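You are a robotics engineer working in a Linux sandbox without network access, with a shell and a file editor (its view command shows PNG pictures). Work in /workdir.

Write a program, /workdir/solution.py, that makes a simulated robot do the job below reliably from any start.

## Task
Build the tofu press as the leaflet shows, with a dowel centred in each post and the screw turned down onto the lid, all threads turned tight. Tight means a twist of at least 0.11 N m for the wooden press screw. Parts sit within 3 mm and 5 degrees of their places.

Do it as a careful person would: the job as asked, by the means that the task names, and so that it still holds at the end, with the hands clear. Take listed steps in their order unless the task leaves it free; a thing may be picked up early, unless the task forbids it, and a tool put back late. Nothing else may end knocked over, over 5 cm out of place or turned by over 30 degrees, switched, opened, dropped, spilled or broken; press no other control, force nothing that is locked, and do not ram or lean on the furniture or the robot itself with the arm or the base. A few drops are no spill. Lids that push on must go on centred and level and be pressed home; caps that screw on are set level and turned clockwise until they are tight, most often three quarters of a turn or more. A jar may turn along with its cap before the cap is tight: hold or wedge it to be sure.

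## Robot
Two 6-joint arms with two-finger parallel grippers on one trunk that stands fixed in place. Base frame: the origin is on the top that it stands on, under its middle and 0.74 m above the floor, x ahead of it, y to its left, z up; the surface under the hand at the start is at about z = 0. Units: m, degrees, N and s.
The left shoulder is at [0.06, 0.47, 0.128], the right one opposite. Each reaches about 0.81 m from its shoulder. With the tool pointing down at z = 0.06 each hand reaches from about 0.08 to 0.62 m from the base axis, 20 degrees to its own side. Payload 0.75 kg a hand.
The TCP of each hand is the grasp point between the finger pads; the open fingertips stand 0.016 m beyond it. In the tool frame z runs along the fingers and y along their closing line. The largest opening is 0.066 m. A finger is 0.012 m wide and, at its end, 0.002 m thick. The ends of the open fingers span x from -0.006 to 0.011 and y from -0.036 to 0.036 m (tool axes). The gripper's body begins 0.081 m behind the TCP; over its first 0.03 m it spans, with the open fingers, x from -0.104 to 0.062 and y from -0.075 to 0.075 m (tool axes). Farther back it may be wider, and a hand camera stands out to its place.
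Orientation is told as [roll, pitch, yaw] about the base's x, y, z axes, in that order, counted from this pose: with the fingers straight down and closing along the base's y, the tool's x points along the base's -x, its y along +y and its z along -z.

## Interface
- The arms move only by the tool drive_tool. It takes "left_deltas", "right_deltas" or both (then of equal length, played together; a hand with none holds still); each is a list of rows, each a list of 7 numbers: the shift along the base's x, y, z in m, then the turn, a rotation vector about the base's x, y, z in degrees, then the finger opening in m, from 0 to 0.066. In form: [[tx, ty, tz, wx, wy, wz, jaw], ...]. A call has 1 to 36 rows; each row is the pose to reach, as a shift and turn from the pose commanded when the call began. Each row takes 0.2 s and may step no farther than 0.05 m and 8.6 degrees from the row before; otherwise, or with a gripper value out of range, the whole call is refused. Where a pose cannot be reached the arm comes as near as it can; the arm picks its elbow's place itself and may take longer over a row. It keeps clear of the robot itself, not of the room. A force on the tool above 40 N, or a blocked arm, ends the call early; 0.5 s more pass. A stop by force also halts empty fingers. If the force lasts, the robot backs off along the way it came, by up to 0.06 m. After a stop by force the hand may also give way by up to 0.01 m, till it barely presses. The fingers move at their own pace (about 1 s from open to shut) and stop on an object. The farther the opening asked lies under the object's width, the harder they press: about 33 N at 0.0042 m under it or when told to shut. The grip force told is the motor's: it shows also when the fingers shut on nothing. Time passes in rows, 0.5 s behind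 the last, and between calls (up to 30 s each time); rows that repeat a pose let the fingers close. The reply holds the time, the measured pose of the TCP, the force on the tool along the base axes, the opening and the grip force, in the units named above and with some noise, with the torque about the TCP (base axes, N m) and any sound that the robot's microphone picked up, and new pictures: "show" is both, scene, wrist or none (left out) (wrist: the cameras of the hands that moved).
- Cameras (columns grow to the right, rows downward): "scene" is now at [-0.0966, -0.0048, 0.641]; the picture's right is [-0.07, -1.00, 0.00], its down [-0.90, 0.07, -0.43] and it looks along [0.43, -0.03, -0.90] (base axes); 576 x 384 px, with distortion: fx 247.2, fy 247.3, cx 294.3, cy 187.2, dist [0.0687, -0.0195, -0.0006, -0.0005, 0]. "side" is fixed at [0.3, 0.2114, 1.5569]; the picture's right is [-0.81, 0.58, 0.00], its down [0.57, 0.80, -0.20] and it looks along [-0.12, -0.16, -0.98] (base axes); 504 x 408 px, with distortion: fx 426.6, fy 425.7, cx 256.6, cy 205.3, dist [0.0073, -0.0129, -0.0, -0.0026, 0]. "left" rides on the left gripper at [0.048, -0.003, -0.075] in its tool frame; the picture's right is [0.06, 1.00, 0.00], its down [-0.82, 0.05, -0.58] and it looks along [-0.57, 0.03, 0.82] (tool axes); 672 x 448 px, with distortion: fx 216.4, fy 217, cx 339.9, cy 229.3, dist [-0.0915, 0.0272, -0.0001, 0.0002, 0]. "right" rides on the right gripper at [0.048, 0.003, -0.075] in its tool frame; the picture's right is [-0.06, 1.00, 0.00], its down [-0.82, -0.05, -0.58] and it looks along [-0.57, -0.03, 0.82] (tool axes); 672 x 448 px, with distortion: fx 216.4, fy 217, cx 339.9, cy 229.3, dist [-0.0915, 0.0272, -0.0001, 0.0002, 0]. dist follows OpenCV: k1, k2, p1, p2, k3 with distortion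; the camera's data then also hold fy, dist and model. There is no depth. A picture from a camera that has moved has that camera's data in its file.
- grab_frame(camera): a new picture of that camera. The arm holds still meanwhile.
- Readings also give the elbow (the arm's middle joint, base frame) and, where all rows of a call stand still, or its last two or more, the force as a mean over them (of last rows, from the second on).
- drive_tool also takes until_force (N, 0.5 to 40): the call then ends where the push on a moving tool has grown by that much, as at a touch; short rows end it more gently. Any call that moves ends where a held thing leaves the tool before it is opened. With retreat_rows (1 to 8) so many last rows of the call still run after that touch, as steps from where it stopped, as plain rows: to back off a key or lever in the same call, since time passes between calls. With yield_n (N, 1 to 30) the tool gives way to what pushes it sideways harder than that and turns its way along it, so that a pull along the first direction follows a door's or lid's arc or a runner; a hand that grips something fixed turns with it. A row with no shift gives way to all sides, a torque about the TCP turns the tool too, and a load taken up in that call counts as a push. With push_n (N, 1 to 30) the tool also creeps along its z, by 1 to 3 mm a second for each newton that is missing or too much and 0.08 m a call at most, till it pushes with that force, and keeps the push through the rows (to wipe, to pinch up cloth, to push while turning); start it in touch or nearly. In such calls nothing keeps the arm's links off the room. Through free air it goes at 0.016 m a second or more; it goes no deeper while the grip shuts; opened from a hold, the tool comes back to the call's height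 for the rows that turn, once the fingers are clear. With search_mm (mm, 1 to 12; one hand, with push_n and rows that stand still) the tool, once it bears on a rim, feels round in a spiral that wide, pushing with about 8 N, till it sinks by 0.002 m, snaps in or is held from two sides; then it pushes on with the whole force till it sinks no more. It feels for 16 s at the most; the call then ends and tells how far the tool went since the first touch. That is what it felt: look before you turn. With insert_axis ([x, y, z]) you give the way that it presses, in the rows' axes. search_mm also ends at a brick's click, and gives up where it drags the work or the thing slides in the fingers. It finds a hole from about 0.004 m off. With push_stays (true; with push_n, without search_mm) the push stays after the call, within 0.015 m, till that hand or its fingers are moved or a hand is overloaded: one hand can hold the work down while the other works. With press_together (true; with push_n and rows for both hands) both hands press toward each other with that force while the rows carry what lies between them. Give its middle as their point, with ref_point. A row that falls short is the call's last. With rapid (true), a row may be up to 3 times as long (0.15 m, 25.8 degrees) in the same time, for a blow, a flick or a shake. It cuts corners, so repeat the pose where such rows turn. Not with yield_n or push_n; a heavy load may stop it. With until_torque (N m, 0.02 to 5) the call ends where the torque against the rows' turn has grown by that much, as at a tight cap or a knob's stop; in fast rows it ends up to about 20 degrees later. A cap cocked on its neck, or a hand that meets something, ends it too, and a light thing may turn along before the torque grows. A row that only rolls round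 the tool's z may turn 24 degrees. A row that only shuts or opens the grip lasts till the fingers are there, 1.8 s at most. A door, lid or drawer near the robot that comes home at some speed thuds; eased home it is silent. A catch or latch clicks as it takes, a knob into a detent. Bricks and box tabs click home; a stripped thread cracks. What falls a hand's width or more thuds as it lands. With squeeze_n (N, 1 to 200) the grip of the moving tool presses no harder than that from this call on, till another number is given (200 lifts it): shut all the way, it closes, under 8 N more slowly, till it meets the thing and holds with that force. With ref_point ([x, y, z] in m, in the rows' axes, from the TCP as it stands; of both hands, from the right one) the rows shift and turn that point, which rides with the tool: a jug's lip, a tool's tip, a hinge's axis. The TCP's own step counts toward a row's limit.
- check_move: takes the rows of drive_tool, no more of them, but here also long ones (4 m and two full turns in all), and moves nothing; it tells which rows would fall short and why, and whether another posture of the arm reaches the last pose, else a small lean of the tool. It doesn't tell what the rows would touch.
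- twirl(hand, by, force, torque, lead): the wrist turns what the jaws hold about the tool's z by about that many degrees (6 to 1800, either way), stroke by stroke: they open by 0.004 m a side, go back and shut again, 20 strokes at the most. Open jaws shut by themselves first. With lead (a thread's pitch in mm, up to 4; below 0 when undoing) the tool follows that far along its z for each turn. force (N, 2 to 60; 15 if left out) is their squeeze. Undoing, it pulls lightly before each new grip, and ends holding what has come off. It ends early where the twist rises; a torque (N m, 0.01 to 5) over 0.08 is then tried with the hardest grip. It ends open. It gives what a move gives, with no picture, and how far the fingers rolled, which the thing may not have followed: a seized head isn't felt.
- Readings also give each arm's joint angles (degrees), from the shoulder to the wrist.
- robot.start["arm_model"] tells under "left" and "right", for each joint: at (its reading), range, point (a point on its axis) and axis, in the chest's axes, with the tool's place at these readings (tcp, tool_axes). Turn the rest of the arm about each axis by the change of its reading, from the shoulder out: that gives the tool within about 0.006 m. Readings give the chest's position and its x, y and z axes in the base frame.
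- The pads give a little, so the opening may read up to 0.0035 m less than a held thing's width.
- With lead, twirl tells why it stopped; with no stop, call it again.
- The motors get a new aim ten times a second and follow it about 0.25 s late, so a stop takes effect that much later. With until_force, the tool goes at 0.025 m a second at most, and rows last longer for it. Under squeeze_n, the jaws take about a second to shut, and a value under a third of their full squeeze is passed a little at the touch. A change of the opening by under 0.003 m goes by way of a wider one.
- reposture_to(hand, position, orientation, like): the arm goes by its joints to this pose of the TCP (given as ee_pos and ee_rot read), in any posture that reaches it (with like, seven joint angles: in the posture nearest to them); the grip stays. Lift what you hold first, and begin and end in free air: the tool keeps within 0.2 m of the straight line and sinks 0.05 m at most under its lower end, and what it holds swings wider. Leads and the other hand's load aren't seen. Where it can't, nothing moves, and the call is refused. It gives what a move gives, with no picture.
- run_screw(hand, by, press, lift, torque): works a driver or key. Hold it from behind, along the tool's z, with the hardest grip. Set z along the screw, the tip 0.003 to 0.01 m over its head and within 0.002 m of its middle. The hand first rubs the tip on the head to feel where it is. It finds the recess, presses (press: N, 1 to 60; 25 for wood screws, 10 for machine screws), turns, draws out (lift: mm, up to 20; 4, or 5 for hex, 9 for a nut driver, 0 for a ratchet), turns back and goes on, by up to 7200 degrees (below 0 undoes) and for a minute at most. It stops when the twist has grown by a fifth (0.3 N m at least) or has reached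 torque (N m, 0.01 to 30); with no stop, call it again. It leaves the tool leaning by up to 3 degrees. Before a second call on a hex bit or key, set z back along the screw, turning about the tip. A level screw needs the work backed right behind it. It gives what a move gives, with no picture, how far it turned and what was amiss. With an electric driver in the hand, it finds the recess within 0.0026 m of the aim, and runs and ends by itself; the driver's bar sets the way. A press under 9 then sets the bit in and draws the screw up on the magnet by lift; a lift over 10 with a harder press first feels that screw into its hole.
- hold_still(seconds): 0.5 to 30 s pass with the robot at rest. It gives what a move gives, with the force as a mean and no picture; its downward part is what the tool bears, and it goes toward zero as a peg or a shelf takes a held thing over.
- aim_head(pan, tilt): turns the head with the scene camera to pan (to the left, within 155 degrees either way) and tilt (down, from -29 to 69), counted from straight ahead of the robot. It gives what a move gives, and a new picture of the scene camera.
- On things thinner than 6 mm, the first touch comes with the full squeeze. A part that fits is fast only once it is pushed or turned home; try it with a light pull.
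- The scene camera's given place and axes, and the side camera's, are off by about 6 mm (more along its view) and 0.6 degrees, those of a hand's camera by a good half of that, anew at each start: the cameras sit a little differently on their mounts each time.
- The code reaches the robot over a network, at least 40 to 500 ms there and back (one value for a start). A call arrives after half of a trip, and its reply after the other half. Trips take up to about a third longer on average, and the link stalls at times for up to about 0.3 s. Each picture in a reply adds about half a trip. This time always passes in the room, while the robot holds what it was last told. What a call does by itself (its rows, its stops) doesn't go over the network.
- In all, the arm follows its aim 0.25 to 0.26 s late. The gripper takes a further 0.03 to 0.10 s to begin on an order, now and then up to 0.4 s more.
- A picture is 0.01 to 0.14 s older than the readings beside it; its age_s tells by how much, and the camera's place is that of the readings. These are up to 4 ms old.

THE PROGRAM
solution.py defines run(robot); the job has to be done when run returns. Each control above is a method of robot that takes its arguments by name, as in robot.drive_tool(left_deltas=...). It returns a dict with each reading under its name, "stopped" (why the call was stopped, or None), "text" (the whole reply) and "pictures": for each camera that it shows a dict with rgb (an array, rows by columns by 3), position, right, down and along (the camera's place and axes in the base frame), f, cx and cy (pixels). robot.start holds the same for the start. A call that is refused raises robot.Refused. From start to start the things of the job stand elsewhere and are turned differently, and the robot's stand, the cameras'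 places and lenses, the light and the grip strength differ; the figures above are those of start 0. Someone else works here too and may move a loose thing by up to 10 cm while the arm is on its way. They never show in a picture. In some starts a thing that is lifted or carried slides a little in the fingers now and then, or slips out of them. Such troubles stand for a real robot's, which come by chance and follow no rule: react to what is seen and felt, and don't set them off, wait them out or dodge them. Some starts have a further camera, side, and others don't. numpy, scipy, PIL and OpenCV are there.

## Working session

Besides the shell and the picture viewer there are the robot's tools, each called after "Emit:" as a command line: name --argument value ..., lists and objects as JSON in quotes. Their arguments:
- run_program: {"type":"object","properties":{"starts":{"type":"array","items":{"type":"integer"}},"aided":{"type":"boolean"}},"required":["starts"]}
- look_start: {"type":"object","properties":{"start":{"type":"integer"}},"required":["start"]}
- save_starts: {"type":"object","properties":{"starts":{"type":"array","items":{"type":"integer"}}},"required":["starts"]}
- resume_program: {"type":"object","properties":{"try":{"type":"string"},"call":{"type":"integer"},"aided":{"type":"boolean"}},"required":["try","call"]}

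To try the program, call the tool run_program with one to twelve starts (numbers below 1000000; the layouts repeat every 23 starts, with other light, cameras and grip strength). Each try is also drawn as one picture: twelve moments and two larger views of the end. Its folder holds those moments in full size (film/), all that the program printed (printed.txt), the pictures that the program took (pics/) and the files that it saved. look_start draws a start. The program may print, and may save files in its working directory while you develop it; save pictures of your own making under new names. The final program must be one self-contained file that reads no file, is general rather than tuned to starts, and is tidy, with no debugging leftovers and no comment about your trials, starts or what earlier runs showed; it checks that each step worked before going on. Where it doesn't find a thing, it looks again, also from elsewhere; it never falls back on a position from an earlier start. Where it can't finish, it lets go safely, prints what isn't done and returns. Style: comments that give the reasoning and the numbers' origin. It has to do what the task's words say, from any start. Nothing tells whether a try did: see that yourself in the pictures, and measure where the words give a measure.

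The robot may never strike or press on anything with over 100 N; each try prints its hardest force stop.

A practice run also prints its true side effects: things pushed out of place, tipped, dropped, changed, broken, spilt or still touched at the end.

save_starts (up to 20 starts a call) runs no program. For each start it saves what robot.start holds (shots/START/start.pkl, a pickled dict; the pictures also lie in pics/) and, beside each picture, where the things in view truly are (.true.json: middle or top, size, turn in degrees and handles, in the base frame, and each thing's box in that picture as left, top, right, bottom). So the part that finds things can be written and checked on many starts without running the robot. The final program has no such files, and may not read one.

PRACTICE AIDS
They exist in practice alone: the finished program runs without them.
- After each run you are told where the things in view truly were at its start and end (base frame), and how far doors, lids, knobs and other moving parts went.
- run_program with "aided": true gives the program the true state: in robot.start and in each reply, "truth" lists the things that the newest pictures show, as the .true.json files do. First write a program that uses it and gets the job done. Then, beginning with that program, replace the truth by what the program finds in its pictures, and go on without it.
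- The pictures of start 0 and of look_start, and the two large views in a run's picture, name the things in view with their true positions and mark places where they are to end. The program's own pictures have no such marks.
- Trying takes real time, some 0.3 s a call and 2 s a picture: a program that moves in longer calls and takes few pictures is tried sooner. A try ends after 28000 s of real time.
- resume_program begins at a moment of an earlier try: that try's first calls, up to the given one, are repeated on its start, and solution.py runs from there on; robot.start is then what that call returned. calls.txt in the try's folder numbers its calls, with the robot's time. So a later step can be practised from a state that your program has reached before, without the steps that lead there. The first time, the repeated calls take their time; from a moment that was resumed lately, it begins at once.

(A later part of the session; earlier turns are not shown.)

```bash
cd /workdir; cat dev/p1_geom.py dev/p3_fit.py
```

```text
import itertools
import math

import cv2
import numpy as np
from scipy import ndimage
from scipy.spatial.transform import Rotation

cv2.setNumThreads(1)
DEG = math.pi / 180
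X, Y, Z = np.eye(3)


# ---------------------------------------------------------------- poses
# A pose is a 4 x 4 matrix; a twist is [shift, rotation vector] in m and rad.

def turn(vector):
    return cv2.Rodrigues(np.asarray(vector, float))[0]


def turn_of(matrix):
    return Rotation.from_matrix(matrix).as_rotvec()


def pose(place=(0, 0, 0), rot=(0, 0, 0)):
    """A pose from a place and either a rotation vector or a rotation matrix."""
    out = np.eye(4)
    out[:3, :3] = turn(rot) if np.ndim(rot) == 1 else rot
    out[:3, 3] = place
    return out


def inv(T):
    return pose(-T[:3, :3].T @ T[:3, 3], T[:3, :3].T)


def apply(T, points):
    return np.asarray(points, float) @ T[:3, :3].T + T[:3, 3]


def shifted(T, shift):
    return pose(T[:3, 3] + shift, T[:3, :3])


def nudged(T, twist):
    """T shifted, and turned about its own origin, along the outer frame's axes."""
    return pose(T[:3, 3] + twist[:3], turn(twist[3:]) @ T[:3, :3])


def gap(A, B):
    """The twist that nudges B onto A."""
    return np.r_[A[:3, 3] - B[:3, 3], turn_of(A[:3, :3] @ B[:3, :3].T)]


def skew(v):
    return np.array([[0, -v[2], v[1]], [v[2], 0, -v[0]], [-v[1], v[0], 0]])


def norm(v):
    return float(np.linalg.norm(v))


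def unit(v):
    return np.asarray(v, float) / (norm(v) + 1e-12)


def yaw_of(T):
    return math.atan2(T[1, 0], T[0, 0])


def spread(mm, degrees):
    """Six standard deviations from millimetres and degrees (one value or three each)."""
    return np.r_[np.broadcast_to(mm, 3) * 1e-3, np.broadcast_to(degrees, 3) * DEG]


# ---------------------------------------------------------------- shapes

def rectangle(half_u, half_v, u=0.0, v=0.0):
    return [(u - half_u, v - half_v), (u + half_u, v - half_v), (u + half_u, v + half_v), (u - half_u, v + half_v)]


def circle(radius, u=0.0, v=0.0, corners=20):
    return [(u + radius * math.cos(a), v + radius * math.sin(a)) for a in np.arange(corners) * 2 * math.pi / corners]


def mirrored(half):
    """A closed outline from its right half, given from bottom to top."""
    return list(half) + [(-u, v) for u, v in half[::-1]]


class Shape:
    """A part as the cameras see it (points on its edges) and as a solid (boxes). Given in mm, kept in m."""

    SPACING = 3.5
    PLANES = {"z": np.eye(3), "y": np.array([X, Z, -Y]), "x": np.array([Y, Z, X])}

    def __init__(self):
        self.lines, self.solids = [], []

    def outline(self, corners, axis, level, side, hole=False):
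        """The rim of a face that looks along +axis or -axis (side); the corners run anticlockwise."""
        frame = self.PLANES[axis]
        for a, b in zip(corners, corners[1:] + corners[:1]):
            out = unit([b[1] - a[1], a[0] - b[0], 0]) * (-1 if hole else 1)
            face = np.array([0, 0, side]) @ frame
            self.lines.append((np.r_[a, level] @ frame, np.r_[b, level] @ frame, face,
                               face if hole else out @ frame, False))

    def walls(self, corners, axis, low, high, hole=False, smooth=False):
        """The upright edges of a prism. On a round one only those that make its silhouette count."""
        frame = self.PLANES[axis]
        for a, b, c in zip(corners[-1:] + corners[:-1], corners, corners[1:] + corners[:1]):
            n1, n2 = (unit([q[1] - p[1], p[0] - q[0], 0]) @ frame * (-1 if hole else 1) for p, q in ((a, b), (b, c)))
            self.lines.append((np.r_[b, low] @ frame, np.r_[b, high] @ frame, n1, n2, smooth or n1 @ n2 > 0.9))

    def prism(self, corners, axis, low, high, smooth=False):
        self.outline(corners, axis, high, 1)
        self.outline(corners, axis, low, -1)
        self.walls(corners, axis, low, high, smooth=smooth)

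    def box(self, x, y, z, colour):
        self.solids.append((x, y, z, colour))

    def finish(self, counts=None):
        rows = []
        self.counts = counts or [max(1, round(norm(b - a) / self.SPACING)) for a, b, *_ in self.lines]
        for (a, b, n1, n2, smooth), count in zip(self.lines, self.counts):
            rows += [np.r_[(a + (b - a) * (k + 0.5) / count) * 1e-3, unit(b - a), n1, n2, smooth] for k in range(count)]
        rows = np.array(rows)
        self.points, self.tangents, self.normal_a, self.normal_b = (rows[:, k:k + 3] for k in (0, 3, 6, 9))
        self.smooth = rows[:, 12] > 0
        spans = np.array([s[:3] for s in self.solids], float) * 1e-3
        self.centres, self.halves = spans.mean(2), np.abs(spans[..., 1] - spans[..., 0]) / 2
        self.colours = np.array([s[3] for s in self.solids])
        return self


# ---------------------------------------------------------------- fitting shapes to pictures

class Body:
    """Something with a pose that a fit may change: a part, a pair of fingers or a camera."""

    def __init__(self, T, shape=None):
        self.T, self.shape = T, shape


class View(Body):
    """A picture with its camera; the pose's axes are the picture's right, its down and its line of sight."""

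    def __init__(self, picture):
        axes = np.array([picture["right"], picture["down"], picture["along"]], float).T
        super().__init__(pose(picture["position"], Rotation.from_matrix(axes).as_matrix()))
        self.rgb = np.ascontiguousarray(picture["rgb"][..., :3])
        self.focal = np.array([picture["f"], picture.get("fy", picture["f"])], float)
        self.centre = np.array([picture["cx"], picture["cy"]], float) + PIXEL_ORIGIN
        self.dist = np.asarray(picture.get("dist", np.zeros(5)), float)
        self.size = np.array(self.rgb.shape[1::-1])
        self.hidden = np.zeros(self.rgb.shape[:2], bool)

    def project(self, points, slopes=False):
        """Pixels of points in the room and whether they are in the picture; also d(pixel)/d(point) if asked."""
        local = (points - self.T[:3, 3]) @ self.T[:3, :3]
        depth = np.maximum(local[..., 2], 1e-3)
        x, y = local[..., 0] / depth, local[..., 1] / depth
        k1, k2, p1, p2, k3 = self.dist
        # The lens polynomial folds back far outside the picture, so it is held constant there.
        r2 = np.minimum(x * x + y * y, 4.0 if k2 > 0 else 2.2)
        gain = 1 + r2 * (k1 + r2 * (k2 + r2 * k3))
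        pixels = np.stack([x * gain + 2 * p1 * x * y + p2 * (r2 + 2 * x * x),
                           y * gain + 2 * p2 * x * y + p1 * (r2 + 2 * y * y)], -1) * self.focal + self.centre
        inside = (local[..., 2] > 0.015) & (pixels > 3).all(-1) & (pixels < self.size - 4).all(-1)
        if not slopes:
            return pixels, inside
        rise = 2 * (k1 + 2 * k2 * r2)
        a, b, c = gain + rise * x * x, rise * x * y, gain + rise * y * y
        slope = np.stack([np.stack([a, b, -a * x - b * y], -1), np.stack([b, c, -b * x - c * y], -1)], -2)
        return pixels, inside, slope * self.focal[:, None] / depth[..., None, None] @ self.T[:3, :3].T

    def rays(self, pixels):
        matrix = np.array([[self.focal[0], 0, self.centre[0]], [0, self.focal[1], self.centre[1]], [0, 0, 1]])
        flat = cv2.undistortPoints(np.asarray(pixels, float).reshape(-1, 1, 2), matrix, self.dist)[:, 0]
        return np.c_[flat, np.ones(len(flat))] @ self.T[:3, :3].T

    def at(self, layer, pixels):
        """A per-pixel layer read at the nearest pixels."""
        u, v = (np.clip(pixels[..., k] + 0.5, 0, self.size[k] - 1).astype(int) for k in (0, 1))
        return layer[v, u]

    def sees(self, points, owner, bodies, margin=0.0012):
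        """Which of the owner's points are in the picture with no other solid before them."""
        pixels, seen = self.project(points)
        seen &= ~self.at(self.hidden, pixels)
        for body in bodies:
            index = np.flatnonzero(seen)
            if len(index):
                seen[index] = ~blocked(self.T[:3, 3], points[index], body, -0.0004 if body is owner else margin)
        return seen


def blocked(eye, points, body, margin):
    """Which lines from the eye to the points pass through the body's boxes, grown by the margin."""
    start = (apply(inv(body.T), eye) - body.shape.centres).astype(np.float32)
    way = ((points - eye) @ body.T[:3, :3]).astype(np.float32)
    half = (body.shape.halves + margin).astype(np.float32)
    enter, leave = 0.0, 1.0
    for k in range(3):
        rate = 1 / (way[:, k, None] + 1e-9)
        t1, t2 = (-half[:, k] - start[:, k]) * rate, (half[:, k] - start[:, k]) * rate
        enter, leave = np.maximum(enter, np.minimum(t1, t2)), np.minimum(leave, np.maximum(t1, t2))
    return (enter < leave).any(1)


class Edges:
    """A body's edge points that one view should show, with the steps in colour found across each of them."""

    def __init__(self, view, body, bodies, reach):
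        self.view, self.body = view, body
        shape, R = body.shape, body.T[:3, :3]
        sight = apply(inv(body.T), view.T[:3, 3]) - shape.points
        sight /= np.linalg.norm(sight, axis=1, keepdims=True)
        a, b = (sight * shape.normal_a).sum(1), (sight * shape.normal_b).sum(1)
        rim = a * b < 0
        index = np.flatnonzero(np.where(shape.smooth, rim, np.maximum(a, b) > 0.03))
        index = index[view.sees(apply(body.T, shape.points[index]), body, bodies)]
        pixels, _, slope = view.project(apply(body.T, shape.points[index]), True)
        along = (slope @ (shape.tangents[index] @ R.T)[..., None])[..., 0]
        length = np.linalg.norm(along, axis=1)
        along /= length[:, None] + 1e-9
        self.index, self.pixels, self.rim = index, pixels, rim[index]
        self.normals = along[:, ::-1] * [1, -1]
        # Points closer than 3 px share their pixels and count for less.
        self.share = np.minimum(length * shape.SPACING * 1e-3 / 3, 1)
        if len(index) == 0:
            self.offsets = self.strength = np.zeros((0, 1))
            return
        steps = np.arange(-reach - 2, reach + 3)
        grid = (pixels[:, None] + steps[:, None] * self.normals[:, None]).astype(np.float32)
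        profile = sum(cv2.remap(view.rgb, grid + (k * along[:, None]).astype(np.float32), None, cv2.INTER_LINEAR,
                                borderMode=cv2.BORDER_REPLICATE).astype(np.float32) for k in (-1.5, -0.5, 0.5, 1.5)) / 4
        step = (profile[:, 2:] - profile[:, :-2]) / 2
        grey = step.mean(2)
        # Grain and shade change mostly the brightness, so a change of hue weighs more.
        size = np.sqrt(grey ** 2 + 2 * ((step - grey[..., None]) ** 2).sum(2))
        left, mid, right = size[:, :-2], size[:, 1:-1], size[:, 2:]
        peak = (mid > left) & (mid >= right) & ~view.at(view.hidden, grid[:, 2:-2])
        self.offsets = steps[2:-2] + np.clip((left - right) / (2 * (left - 2 * mid + right) - 1e-6), -0.5, 0.5)
        # A step of 5 % of the brightness per pixel is a sure edge; grain and noise stay under half of that.
        contrast = mid / (profile[:, 2:-2].mean(2) + 30) / 0.05
        self.strength = peak * contrast ** 3 / (1 + contrast ** 3)

    def match(self, blur):
        """Each point's distance in pixels to the steps near it, its weight, and the distance's slope in the room."""
        points = apply(self.body.T, self.body.shape.points[self.index])
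        pixels, _, slope = self.view.project(points, True)
        apart = self.offsets - ((pixels - self.pixels) * self.normals).sum(1)[:, None]
        odds = self.strength * np.exp(-0.5 * (apart / blur) ** 2)
        total = odds.sum(1)
        return ((odds * apart).sum(1) / (total + 1e-9), self.share * total / (total + 0.15),
                (self.normals[:, None] @ slope)[:, 0], points)

    def support(self, blur=0.9):
        """The share of the points that lie on an edge, and how many points there are."""
        count = self.share.sum()
        return (self.match(blur)[1].sum() * 1.15 / count if count else 0.0), count


class Tie:
    """A belief that a body has the pose T in another's frame (None: the room), with deviations along that frame."""

    def __init__(self, body, parent, T, deviations):
        self.body, self.parent, self.T = body, parent, T
        self.weight = np.diag(1 / deviations ** 2) if np.ndim(deviations) == 1 else np.linalg.inv(deviations)

    def miss(self):
        frame = np.eye(4) if self.parent is None else self.parent.T
        own = np.kron(np.eye(2), frame[:3, :3].T)
        other = -own
        other[:3, 3:] = frame[:3, :3].T @ skew(self.body.T[:3, 3] - frame[:3, 3])
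        return gap(inv(frame) @ self.body.T, self.T), own, other


class Fit:
    """Moves the tied bodies and cameras until the bodies' edges lie on the pictures' edges (Gauss-Newton).

    The search across each edge narrows from round to round; `others` only hide things.
    """

    def __init__(self, views, bodies, ties, others=(), reaches=(8, 4, 2)):
        self.ties, self.free = ties, list(dict.fromkeys(tie.body for tie in ties))
        self.slot = {body: slice(6 * k, 6 * k + 6) for k, body in enumerate(self.free)}
        solids = list(bodies) + list(others)
        for reach in reaches:
            self.edges = [Edges(view, body, solids, reach) for view in views for body in bodies]
            self.edges = [edges for edges in self.edges if len(edges.index)]
            for blur in reach * np.array([0.6, 0.45, 0.35, 0.35]):
                self.step(max(blur, 0.8))

    def step(self, blur):
        size = 6 * len(self.free)
        normal, pull = np.zeros((size, size)), np.zeros(size)

        def add(terms, weigh, wanted):
            terms = [(self.slot[body], slope) for body, slope in terms if body in self.slot]
            for rows, slope in terms:
                weighted = weigh(slope).T
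                pull[rows] += weighted @ wanted
                for columns, other in terms:
                    normal[rows, columns] += weighted @ other

        for edges in self.edges:
            apart, weight, slope, points = edges.match(blur)
            # Neighbouring points err alike, hence a deviation well above a single step's.
            weight = weight[:, None] / (0.6 + 0.5 * blur) ** 2
            add([(body, sign * np.c_[slope, np.cross(points - body.T[:3, 3], slope)])
                 for body, sign in ((edges.body, 1), (edges.view, -1))], lambda s: weight * s, apart)
        for tie in self.ties:
            miss, own, other = tie.miss()
            add([(tie.body, own), (tie.parent, other)], lambda s: tie.weight @ s, -miss)
        self.covariance = np.linalg.inv(normal)
        change = self.covariance @ pull
        for body in self.free:
            body.T = nudged(body.T, change[self.slot[body]])

    def support(self, body, view=None):
        pairs = [edges.support() for edges in self.edges if edges.body is body and view in (None, edges.view)]
        count = sum(n for _, n in pairs)
        return sum(share * n for share, n in pairs) / max(count, 1e-9), count

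    def doubt(self, body, parent=None):
        """The covariance of a body's pose in another's frame."""
        _, own, other = Tie(body, parent, np.eye(4), np.ones(6)).miss()
        slope = np.zeros((6, len(self.covariance)))
        for each, part in ((body, own), (parent, other)):
            if each in self.slot:
                slope[:, self.slot[each]] = part
        return slope @ self.covariance @ slope.T
```

```bash
cd /workdir; cat dev/p4_arm.py dev/k1.py dev/x6.py dev/shapes_par.py
```

```text
# ---------------------------------------------------------------- the arms

# Link lengths and the bend of the upper arm, worked out from robot.start["arm_model"].
UPPER, FORE, WRIST, CRANK = 0.30594, 0.3, 0.1997, math.atan2(0.06, 0.3)
FLANGE = np.array([[0, 0, 1.0], [0, 1, 0], [-1, 0, 0]])
DOWN = np.diag([-1.0, 1, -1])
# The joint ranges, less room for the friction lead; the wrist stays bent, away from its singular pose.
LOWEST = np.array([-150, -75, 28, -150, 12, -168]) * DEG
HIGHEST = np.array([150, 65, 168, 150, 121, 168]) * DEG
OPEN = 0.066


def spin(axis, angles):
    """Rotation matrices about one of the base's axes, for an array of angles."""
    K, angles = skew(axis), np.asarray(angles)[..., None, None]
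    return np.eye(3) + np.sin(angles) * K + (1 - np.cos(angles)) * (K @ K)


def forward(shoulder, q):
    """The tool's pose, the elbow and the wrist for joint angles (any leading dimensions)."""
    waist = spin(Z, q[..., 0])
    elbow = shoulder + UPPER * (waist @ spin(Y, q[..., 1] + CRANK))[..., 2]
    fore = waist @ spin(Y, q[..., 1] + q[..., 2] - math.pi / 2)
    wrist = elbow + FORE * fore[..., 0]
    T = np.zeros(q.shape[:-1] + (4, 4))
    T[..., :3, :3] = fore @ spin(X, q[..., 3]) @ spin(Y, q[..., 4]) @ spin(X, q[..., 5]) @ FLANGE
    T[..., :3, 3], T[..., 3, 3] = wrist + WRIST * T[..., :3, 2], 1
    return T, elbow, wrist


def inverse(shoulder, T):
    """The joint angles, elbow up. Beyond reach the arm comes out straight, which is outside the range above."""
    w = T[..., :3, 3] - WRIST * T[..., :3, 2] - shoulder
    d = np.linalg.norm(w, axis=-1)
    rise = np.arccos(np.clip((UPPER ** 2 + d * d - FORE ** 2) / (2 * UPPER * d), -1, 1))
    bend = np.arccos(np.clip((d * d - UPPER ** 2 - FORE ** 2) / (2 * UPPER * FORE), -1, 1))
    waist = np.arctan2(w[..., 1], w[..., 0])
    lean = np.arctan2(np.hypot(w[..., 0], w[..., 1]), w[..., 2]) - rise - CRANK
    fore = spin(Z, waist) @ spin(Y, lean + bend + CRANK - math.pi / 2)
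    M = np.swapaxes(fore, -1, -2) @ T[..., :3, :3] @ FLANGE.T
    return np.stack([waist, lean, bend + CRANK, np.arctan2(M[..., 1, 0], -M[..., 2, 0]),
                     np.arccos(np.clip(M[..., 0, 0], -1, 1)), np.arctan2(M[..., 0, 1], M[..., 0, 2])], -1)


def leeway(q):
    """How far the joint that is nearest to the end of its range is from it."""
    return np.minimum(q - LOWEST, HIGHEST - q).min(-1)


def moments(q):
    """The weight's moments about the joints in N m, with about 0.9 kg each in upper arm, forearm and hand."""
    q = q * [0, 1, 1, 1, 1, 1]
    T, elbow, wrist = forward(np.zeros(3), q)
    hand = 0.09 * T[..., :3, 2]
    fore = (wrist - elbow) / FORE
    twist = np.cross(hand, -Z)
    about_elbow = 1.5 * (wrist - elbow)[..., 0] + hand[..., 0]
    pitch_axis = np.cross(fore, hand) / (np.linalg.norm(np.cross(fore, hand), axis=-1, keepdims=True) + 1e-9)
    return 9 * np.stack([0 * about_elbow, about_elbow + 2.5 * elbow[..., 0], about_elbow, (twist * fore).sum(-1),
                         (twist * pitch_axis).sum(-1), 0 * about_elbow], -1)


class Arm:
    """One arm. Joint angles are the ones read at the motors; poses are where the tool truly is, as far as known."""

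    # Friction holds each joint this far behind its command, whichever way it goes (measured, degrees).
    LAG = np.array([0.1, 0.35, 0.35, 0.18, 0.25, 0.25]) * DEG

    def __init__(self, robot, name):
        self.robot, self.name, self.side = robot, name, 1 if name == "left" else -1
        self.shoulder = np.array([0.0598, 0.47 * self.side, 0.1281])
        self.offsets, self.sag = np.zeros(6), np.zeros(6)
        self.drift = np.eye(4)
        self.jaw, self.held = OPEN, None
        self.read(robot.start)
        self.command, self.sure = self.q.copy(), False
        self.mount = inv(forward(self.shoulder, self.q)[0]) @ View(robot.start["pictures"][name]).T

    def read(self, reply):
        rot = Rotation.from_euler("xyz", reply[self.name + "_ee_rot"], degrees=True).as_matrix() @ DOWN
        self.q = inverse(self.shoulder, pose(reply[self.name + "_ee_pos"], rot))
        self.width = reply[self.name + "_gripper_width"]
        self.force = np.array(reply[self.name + "_contact_force"])

    def true_joints(self, q):
        return q + self.offsets + self.sag * moments(q)

    def tool_at(self, q):
        return self.drift @ forward(self.shoulder, self.true_joints(q))[0]

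    @property
    def tool(self):
        return self.tool_at(self.q)

    def joints_for(self, T):
        wanted = inverse(self.shoulder, inv(self.drift) @ T) - self.offsets
        return wanted - self.sag * moments(wanted - self.sag * moments(wanted))

    def commands(self, path, trust=0.85):
        """Commands that lead each joint along the path by as much as its weight and friction hold it back."""
        load = moments(path)
        droop, band = -0.13 * DEG * load, self.LAG + [0, 0.045 * DEG, 0, 0, 0, 0] * np.abs(load)
        # A joint that is already pulled harder than that keeps its lead, so that repeated tries add up.
        lead, before, out = self.command - self.q + 0.13 * DEG * moments(self.q), self.q, []
        for q, low, wide in zip(path, droop, band):
            way = np.sign(q - before) * (np.abs(q - before) > 0.02 * DEG)
            most = 1.3 * wide + 0.25 * DEG
            lead = np.where(way == 0, np.clip(lead, -most, most), way * np.clip(way * lead, trust * wide, most))
            before = np.where(way == 0, before, q)
            out.append(q + low + lead)
        return np.array(out)
import pickle
LOG=[]
def send(arm,qcs,**kw):
    path=[arm.command]
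    for qc in qcs:
        a=path[-1]; g=gap(forward(arm.shoulder,qc)[0],forward(arm.shoulder,a)[0]); n=max(1,math.ceil(max(norm(g[:3])/0.045,norm(g[3:])/(7.5*DEG))))
        path+=[a+(qc-a)*k/n for k in range(1,n+1)]
    path=path[1:]
    while path:
        part,path=path[:20],path[20:]; T0=forward(arm.shoulder,arm.command)[0]
        rows=[[float(x) for x in (*(gap(T,T0)/[1,1,1,DEG,DEG,DEG]),arm.jaw)] for T in forward(arm.shoulder,np.array(part))[0]]
        o=arm.robot.drive_tool(**{arm.name+'_deltas':rows},**({} if path else kw)); arm.read(o); arm.command=part[-1]
        if o['stopped'] or 'out of reach' in o['text']: print(o['text'][-300:]); arm.command=arm.q.copy(); break
    return o
def aim(eye,target,heading,mount):
    v=unit(np.array(target)-eye); h=np.array([math.cos(heading*DEG),math.sin(heading*DEG),0]); x=-unit(h-v*(h@v)); R=np.c_[x,np.cross(v,x),v]@turn(Y*8*DEG)
    return pose(np.array(eye)-R@mount[:3,3],R)
def jmove(arm,q,**kw):
    n=max(2,math.ceil(np.abs(q-arm.q).max()/(5*DEG))); P=arm.q+(q-arm.q)*(np.arange(1,n+1)/n)[:,None]; C=arm.commands(P); b=arm.q
    o=send(arm,list(C)+[C[-1]],**kw); return o
def sync(arm):
    T=forward(arm.shoulder,arm.q)[0]; e=Rotation.from_matrix(T[:3,:3]@DOWN).as_euler('xyz',degrees=True)
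    o=arm.robot.reposture_to(hand=arm.name,position=[float(x) for x in T[:3,3]],orientation=[float(x) for x in e]); arm.command=arm.q.copy(); arm.read(o); return o
SURVEY=[((0.30,0.16,0.38),(0.30,0.02),-90),((0.42,0.20,0.36),(0.30,0.06),-150),((0.30,0.36,0.36),(0.30,0.08),-90),((0.17,0.18,0.36),(0.30,0.05),0),((0.20,0.25,0.38),(0.15,0.22),0),
((0.20,0.36,0.38),(0.20,0.27),-90),((0.27,0.38,0.40),(0.32,0.33),0),((0.38,0.30,0.38),(0.52,0.32),0),((0.44,0.44,0.34),(0.44,0.36),-90),((0.30,0.50,0.38),(0.32,0.46),-90)]
def survey_pose(arm,k):
    e,t,h=SURVEY[k]; s=arm.side
    return aim(np.array([e[0],e[1]*s,e[2]]),[t[0],t[1]*s,0.03],h*s,arm.mount)
def home(arm): return arm.joints_for(pose([0.33,0.44*arm.side,0.32],DOWN))
PIXEL_ORIGIN=0
np.set_printoptions(precision=2,suppress=True,linewidth=200)
def run(robot):
    arms=[Arm(robot,'left'),Arm(robot,'right')]
    for a in arms:
        q0=a.q.copy(); o=sync(a); print(a.name,'sync',(a.q-q0)/DEG,o['time_s']); jmove(a,home(a))
    for a in arms:
        for k in range(len(SURVEY)):
            q=a.joints_for(survey_pose(a,k)); o=jmove(a,q,show='wrist'); o.pop('truth',None); LOG.append(dict(h=a.name,q=a.q,w=a.width,pic=o['pictures'][a.name],t=o['time_s']))
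        jmove(a,home(a))
    for c in robot.start['pictures']:
        if c in('scene','side'): LOG.append(dict(h=c,pic=robot.grab_frame(camera=c)['pictures'][c]))
    pickle.dump(LOG,open('log.pkl','wb'))
    rng=np.random.default_rng(0); F=[]
    for a in arms:
      for T0 in (pose([0.24,0.0,0.21],turn(-a.side*X*20*DEG)@DOWN),):
        jmove(a,a.joints_for(T0))
        for k in range(4):
            T=nudged(T0,rng.normal(size=6)*spread(3,0.7)); q=a.joints_for(T)
            for it in range(5):
                e=q-a.q; C=a.commands(np.where(np.abs(e)>0.06*DEG,q,a.q)[None],0.75); o=send(a,[C[0]]); F.append((a.name,k,it,a.q-q,gap(a.tool,T)))
        for k in range(2):
            T=a.tool
            for d in (-0.015,0.015):
                T1=shifted(a.tool,Z*d); P=a.joints_for(np.array([shifted(a.tool,Z*d*j/3) for j in (1,2,3)])); send(a,a.commands(P,1.0)); F.append((a.name,k,10+(d>0),a.q-P[-1],gap(a.tool,T1)))
        jmove(a,home(a))
    pickle.dump(F,open('fine.pkl','wb'))
PALE,YELLOW,RED,DARK=0,1,2,3
G0=dict(b_l=130,b_w=85,b_t=17.8,b_nw=11.5,b_nx=98.6,b_gl=80.75,b_gy=45.05,b_gw=5.7,b_gd=5,b_hx=20,b_hy=24,b_hr=2.2,b_r0=56,b_r1=80,b_rl=127,b_c=3.5,b_cx=3.5,
 l_l=80,l_t=5,l_h=30,l_nx=60,l_nw=6.5,l_nz=2,l_c=0.01,l_hx=20,l_hz0=-12,l_hz1=8,l_hr=2,l_cb=0.01,
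 s_l=65,s_t=5,s_h=27.5,s_nx=45,s_nw=6.5,s_nz=0,s_hx=20,s_hz0=-12,s_hz1=8,
 d_l=53.5,d_w=38.5,d_t=10,d_b=18,d_hx=40,d_hy=25,d_hr=2.2,
 p_t=13,p_w=20,p_f=-72,p_n=10.5,p_s=-52,p_sh=38,p_tw=10,p_hz=66,p_hr=7.5,p_c=2,p_cz=3,
 m_l=140,m_w=22,m_top=7,m_c=4,m_x=113,m_hx=14.5,m_hy=11.5,m_ro=20,m_ri=12,
 w_r=6,w_l=37,w_c=1.5, k_r=22,k_ri=19.5,k_z=17,k_s=10,k_c=2)
def base_shape(g):
    s=Shape(); top=20; low=top-g['b_t']
    L,W,nw,nx=g['b_l'],g['b_w'],g['b_nw'],g['b_nx']
    end=[(L,-W),(L,-nw-g['b_c']),(L-g['b_cx'],-nw),(nx,-nw),(nx,nw),(L-g['b_cx'],nw),(L,nw+g['b_c']),(L,W)]
    s.prism(end+[(-u,-v) for u,v in end],'z',low,top)
    for k in(-1,1):
        s.outline(rectangle(g['b_gl'],g['b_gw'],0,k*g['b_gy']),'z',top,1,hole=True)
        r=rectangle(g['b_rl'],(g['b_r1']-g['b_r0'])/2,0,k*(g['b_r1']+g['b_r0'])/2)
        s.outline(r,'z',-20,-1); s.walls(r,'z',-20,low)
        s.box((-g['b_rl'],g['b_rl']),(k*g['b_r0'],k*g['b_r1']),(-20,low),DARK)
        s.box((-L,L),(k*(nw+g['b_c']),k*W),(low,top),PALE)
    s.box((-nx,nx),(-nw-3,nw+3),(low,top),PALE)
    for i in range(-2,3):
        for j in range(-1,2): s.outline(circle(g['b_hr'],i*g['b_hx'],j*g['b_hy'],8),'z',top,1,hole=True)
    return s
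G0.update(l_nw=5.6,l_nz=3,l_c=1.5,l_hx=24,l_hz0=-12,l_hz1=8,l_hr=2,s_nw=5.6,s_nz=0.5,s_c=2,s_cz=5,s_hx=22,s_hz0=-14.5,s_hz1=5.5,
 d_t=12,d_b=20,d_bw=18,d_hx=38,d_hy=22,d_c=2,p_f=-69,p_f2=-66,p_n=10.8,p_s=-47,p_sh=31.5,p_hz=60,p_hr=6.5,p_c=1.5,p_cz=3,m_ro=21.5,m_ri=11.5,m_rc=14,m_rz=12,m_rt=20,w_c=2)
def long_shape(g):
    s=Shape(); L,h,nx,nw,nz,t,c=g['l_l'],g['l_h'],g['l_nx'],g['l_nw'],g['l_nz'],g['l_t'],g['l_c']
    s.prism(mirrored([(L-c,-h),(L,c-h),(L,h),(nx+nw,h),(nx+nw,nz),(nx-nw,nz),(nx-nw,h)]),'y',-t,t)
    s.box((-L,L),(-t,t),(c-h,nz),YELLOW); s.box((nw-nx,nx-nw),(-t,t),(nz-1,h),YELLOW)
    for k in(-1,1):
        s.box((k*(nx+nw),k*L),(-t,t),(nz-1,h),YELLOW)
        for i in(-1.5,-.5,.5,1.5):
            for z in('l_hz0','l_hz1'): s.outline(circle(g['l_hr'],i*g['l_hx'],g[z],8),'y',k*t,k,hole=True)
    return s
def short_shape(g):
    s=Shape(); L,h,nx,nw,nz,t,c,cz=g['s_l'],g['s_h'],g['s_nx'],g['s_nw'],g['s_nz'],g['s_t'],g['s_c'],g['s_cz']
    s.prism(mirrored([(nx-nw-c,-h),(nx-nw,cz-h),(nx-nw,nz),(nx+nw,nz),(nx+nw,cz-h),(nx+nw+c,-h),(L,-h),(L,h)]),'y',-t,t)
    s.box((-L,L),(-t,t),(nz,h),RED); s.box((nw-nx,nx-nw),(-t,t),(2-h,nz+1),RED)
    for k in(-1,1):
        s.box((k*(nx+nw),k*L),(-t,t),(2-h,nz+1),RED)
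        for i in(-1,0,1):
            for z in('s_hz0','s_hz1'): s.outline(circle(g['l_hr'],i*g['s_hx'],g[z],8),'y',k*t,k,hole=True)
    return s
def lid_shape(g):
    s=Shape(); t=-37.5+g['d_t']; b=g['d_b']; w=g['d_bw']; L,W,c=g['d_l'],g['d_w'],g['d_c']
    s.prism(mirrored([(L-c,-W),(L,c-W),(L,W-c),(L-c,W)]),'z',-37.5,t); s.prism(rectangle(b,w),'z',t,37.5)
    s.box((1-L,L-1),(1-W,W-1),(-37.5,t),YELLOW); s.box((-b,b),(-w,w),(t,37.5),PALE)
    for i in(-1,1):
        for j in(-1,0,1): s.outline(circle(g['d_hr'],i*g['d_hx'],j*g['d_hy'],8),'z',t,1,hole=True)
    return s
def post_shape(g):
    s=Shape(); t,w,n,tw=g['p_t'],g['p_w'],g['p_n'],g['p_tw']
    s.prism(mirrored([(w,-82),(w,g['p_f']),(n,g['p_f2']),(n,g['p_s']),(w,g['p_s']),(w,g['p_sh']),(tw,g['p_sh']),(tw,82-g['p_cz']),(tw-g['p_c'],82)]),'x',-t,t)
    for k in(-1,1): s.outline(circle(g['p_hr'],0,g['p_hz'],16),'y',k*tw,k,hole=True)
    s.box((-t,t),(-w,w),(-82,g['p_f']),PALE); s.box((-t,t),(-n,n),(g['p_f']-1,g['p_s']+1),PALE)
    s.box((-t,t),(-w,w),(g['p_s'],g['p_sh']),PALE); s.box((-t,t),(-tw,tw),(g['p_sh']-1,82-g['p_cz']),PALE)
    return s
def beam_shape(g):
    s=Shape(); L,w,c,top=g['m_l'],g['m_w'],g['m_c'],g['m_top']
    s.prism(mirrored([(L-c,-w),(L,c-w),(L,w-c),(L-c,w)]),'z',-15,top)
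    for k in(-1,1): s.outline(rectangle(g['m_hx'],g['m_hy'],k*g['m_x']),'z',top,1,hole=True)
    s.prism(circle(g['m_ro'],corners=32),'z',top,15,smooth=True); s.outline(circle(g['m_ri'],corners=24),'z',g['m_rz'],1,hole=True); s.outline(circle(g['m_rc'],corners=24),'z',15,1,hole=True)
    s.box((c-L,L-c),(-w,w),(-15,top),RED); s.box((-17,17),(-12,12),(top,11),PALE)
    return s
def dowel_shape(g):
    s=Shape(); c=g['w_c']; L=g['w_l']; r=circle(g['w_r'],corners=20); s.walls(r,'y',c-L,L-c,smooth=True)
    for k in(-1,1): s.outline(circle(g['w_r']-g.get('w_cr',1.5),corners=12),'y',k*L,k)
    s.box((-4.2,4.2),(-36,36),(-4.2,4.2),DARK)
    return s
G0['w_cr']=1.5
def screw_shape(g):
    s=Shape(); m,a=(g['k_r']+g['k_ri'])/2,(g['k_r']-g['k_ri'])/2
    knob=[((m+a*math.cos(6*t))*math.cos(t),(m+a*math.cos(6*t))*math.sin(t)) for t in np.arange(36)*10*DEG]
    s.prism(knob,'z',g['k_z'],39-g['k_c'],smooth=True)
    s.outline(circle(g['k_s']),'z',-39,-1); s.walls(circle(g['k_s']),'z',-39,g['k_z'],smooth=True)
    s.box((-14,14),(-14,14),(g['k_z'],39),PALE); s.box((-7,7),(-7,7),(-39,g['k_z']),PALE)
    return s
BUILD={'tofu press base':base_shape,'long mould side':long_shape,'short mould side':short_shape,'mould lid':lid_shape,'press post':post_shape,'press beam':beam_shape,'beam dowel':dowel_shape,'wooden press screw':screw_shape}
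G0.update(p_f=-69,p_f2=-66.5,p_n=11,p_s=-48.2,p_sh=32,p_hz=59.5,p_hr=6.5,p_c=2,p_cz=3.5,l_nw=5.7,l_nz=2.2,l_c=2,l_hr=1.8,s_nw=5.7,s_nz=0.4,s_c=2,s_cz=3.5,d_t=12,d_b=19.5,d_bw=17.3,d_hr=1.8,w_cr=1.3)
G0.update(m_top=7,m_c=3.7,m_x=112.2,m_hx=13.8,m_hy=10.75,m_ro=21.8,m_ri=12.3,m_rc=15,m_rz=12.3,k_s=11.6,k_c=3,k_r=22,k_ri=19.4)
FP=dict(A=[12.86,-0.67,8.15],B=[4.43,-1.3,6.51],C=[6.6,1.07,-8.3],D=[-15.07,7.61,-59.06],E=[12.25,7.22,-46.14],H=[20.88,8.4,-55.2],I=[17.86,10.29,-58.18],F=[-24.16,7.96,-52.69],G=[22.47,21.79,-40.51])
def finger_shape(P,w):
    s=Shape()
    for k in(-1,1):
        Q={n:np.array([p[0],k*(p[1]+w/2),p[2]]) for n,p in P.items()}
        Q['c']=Q['C']*.5+Q['E']*.5; Q['d']=Q['D']*.6+Q['I']*.4; Q['g']=Q['A']*.2+Q['G']*.8
        for a,b in ('AB','BF','cE','EH','Id','Ag'): s.lines.append((Q[a],Q[b],unit([0.5,-k*0.3,-.8]),-unit([0.5,-k*0.3,-.8]),False))
    s.box((0,1),(0,1),(0,1),0)
    return s
```

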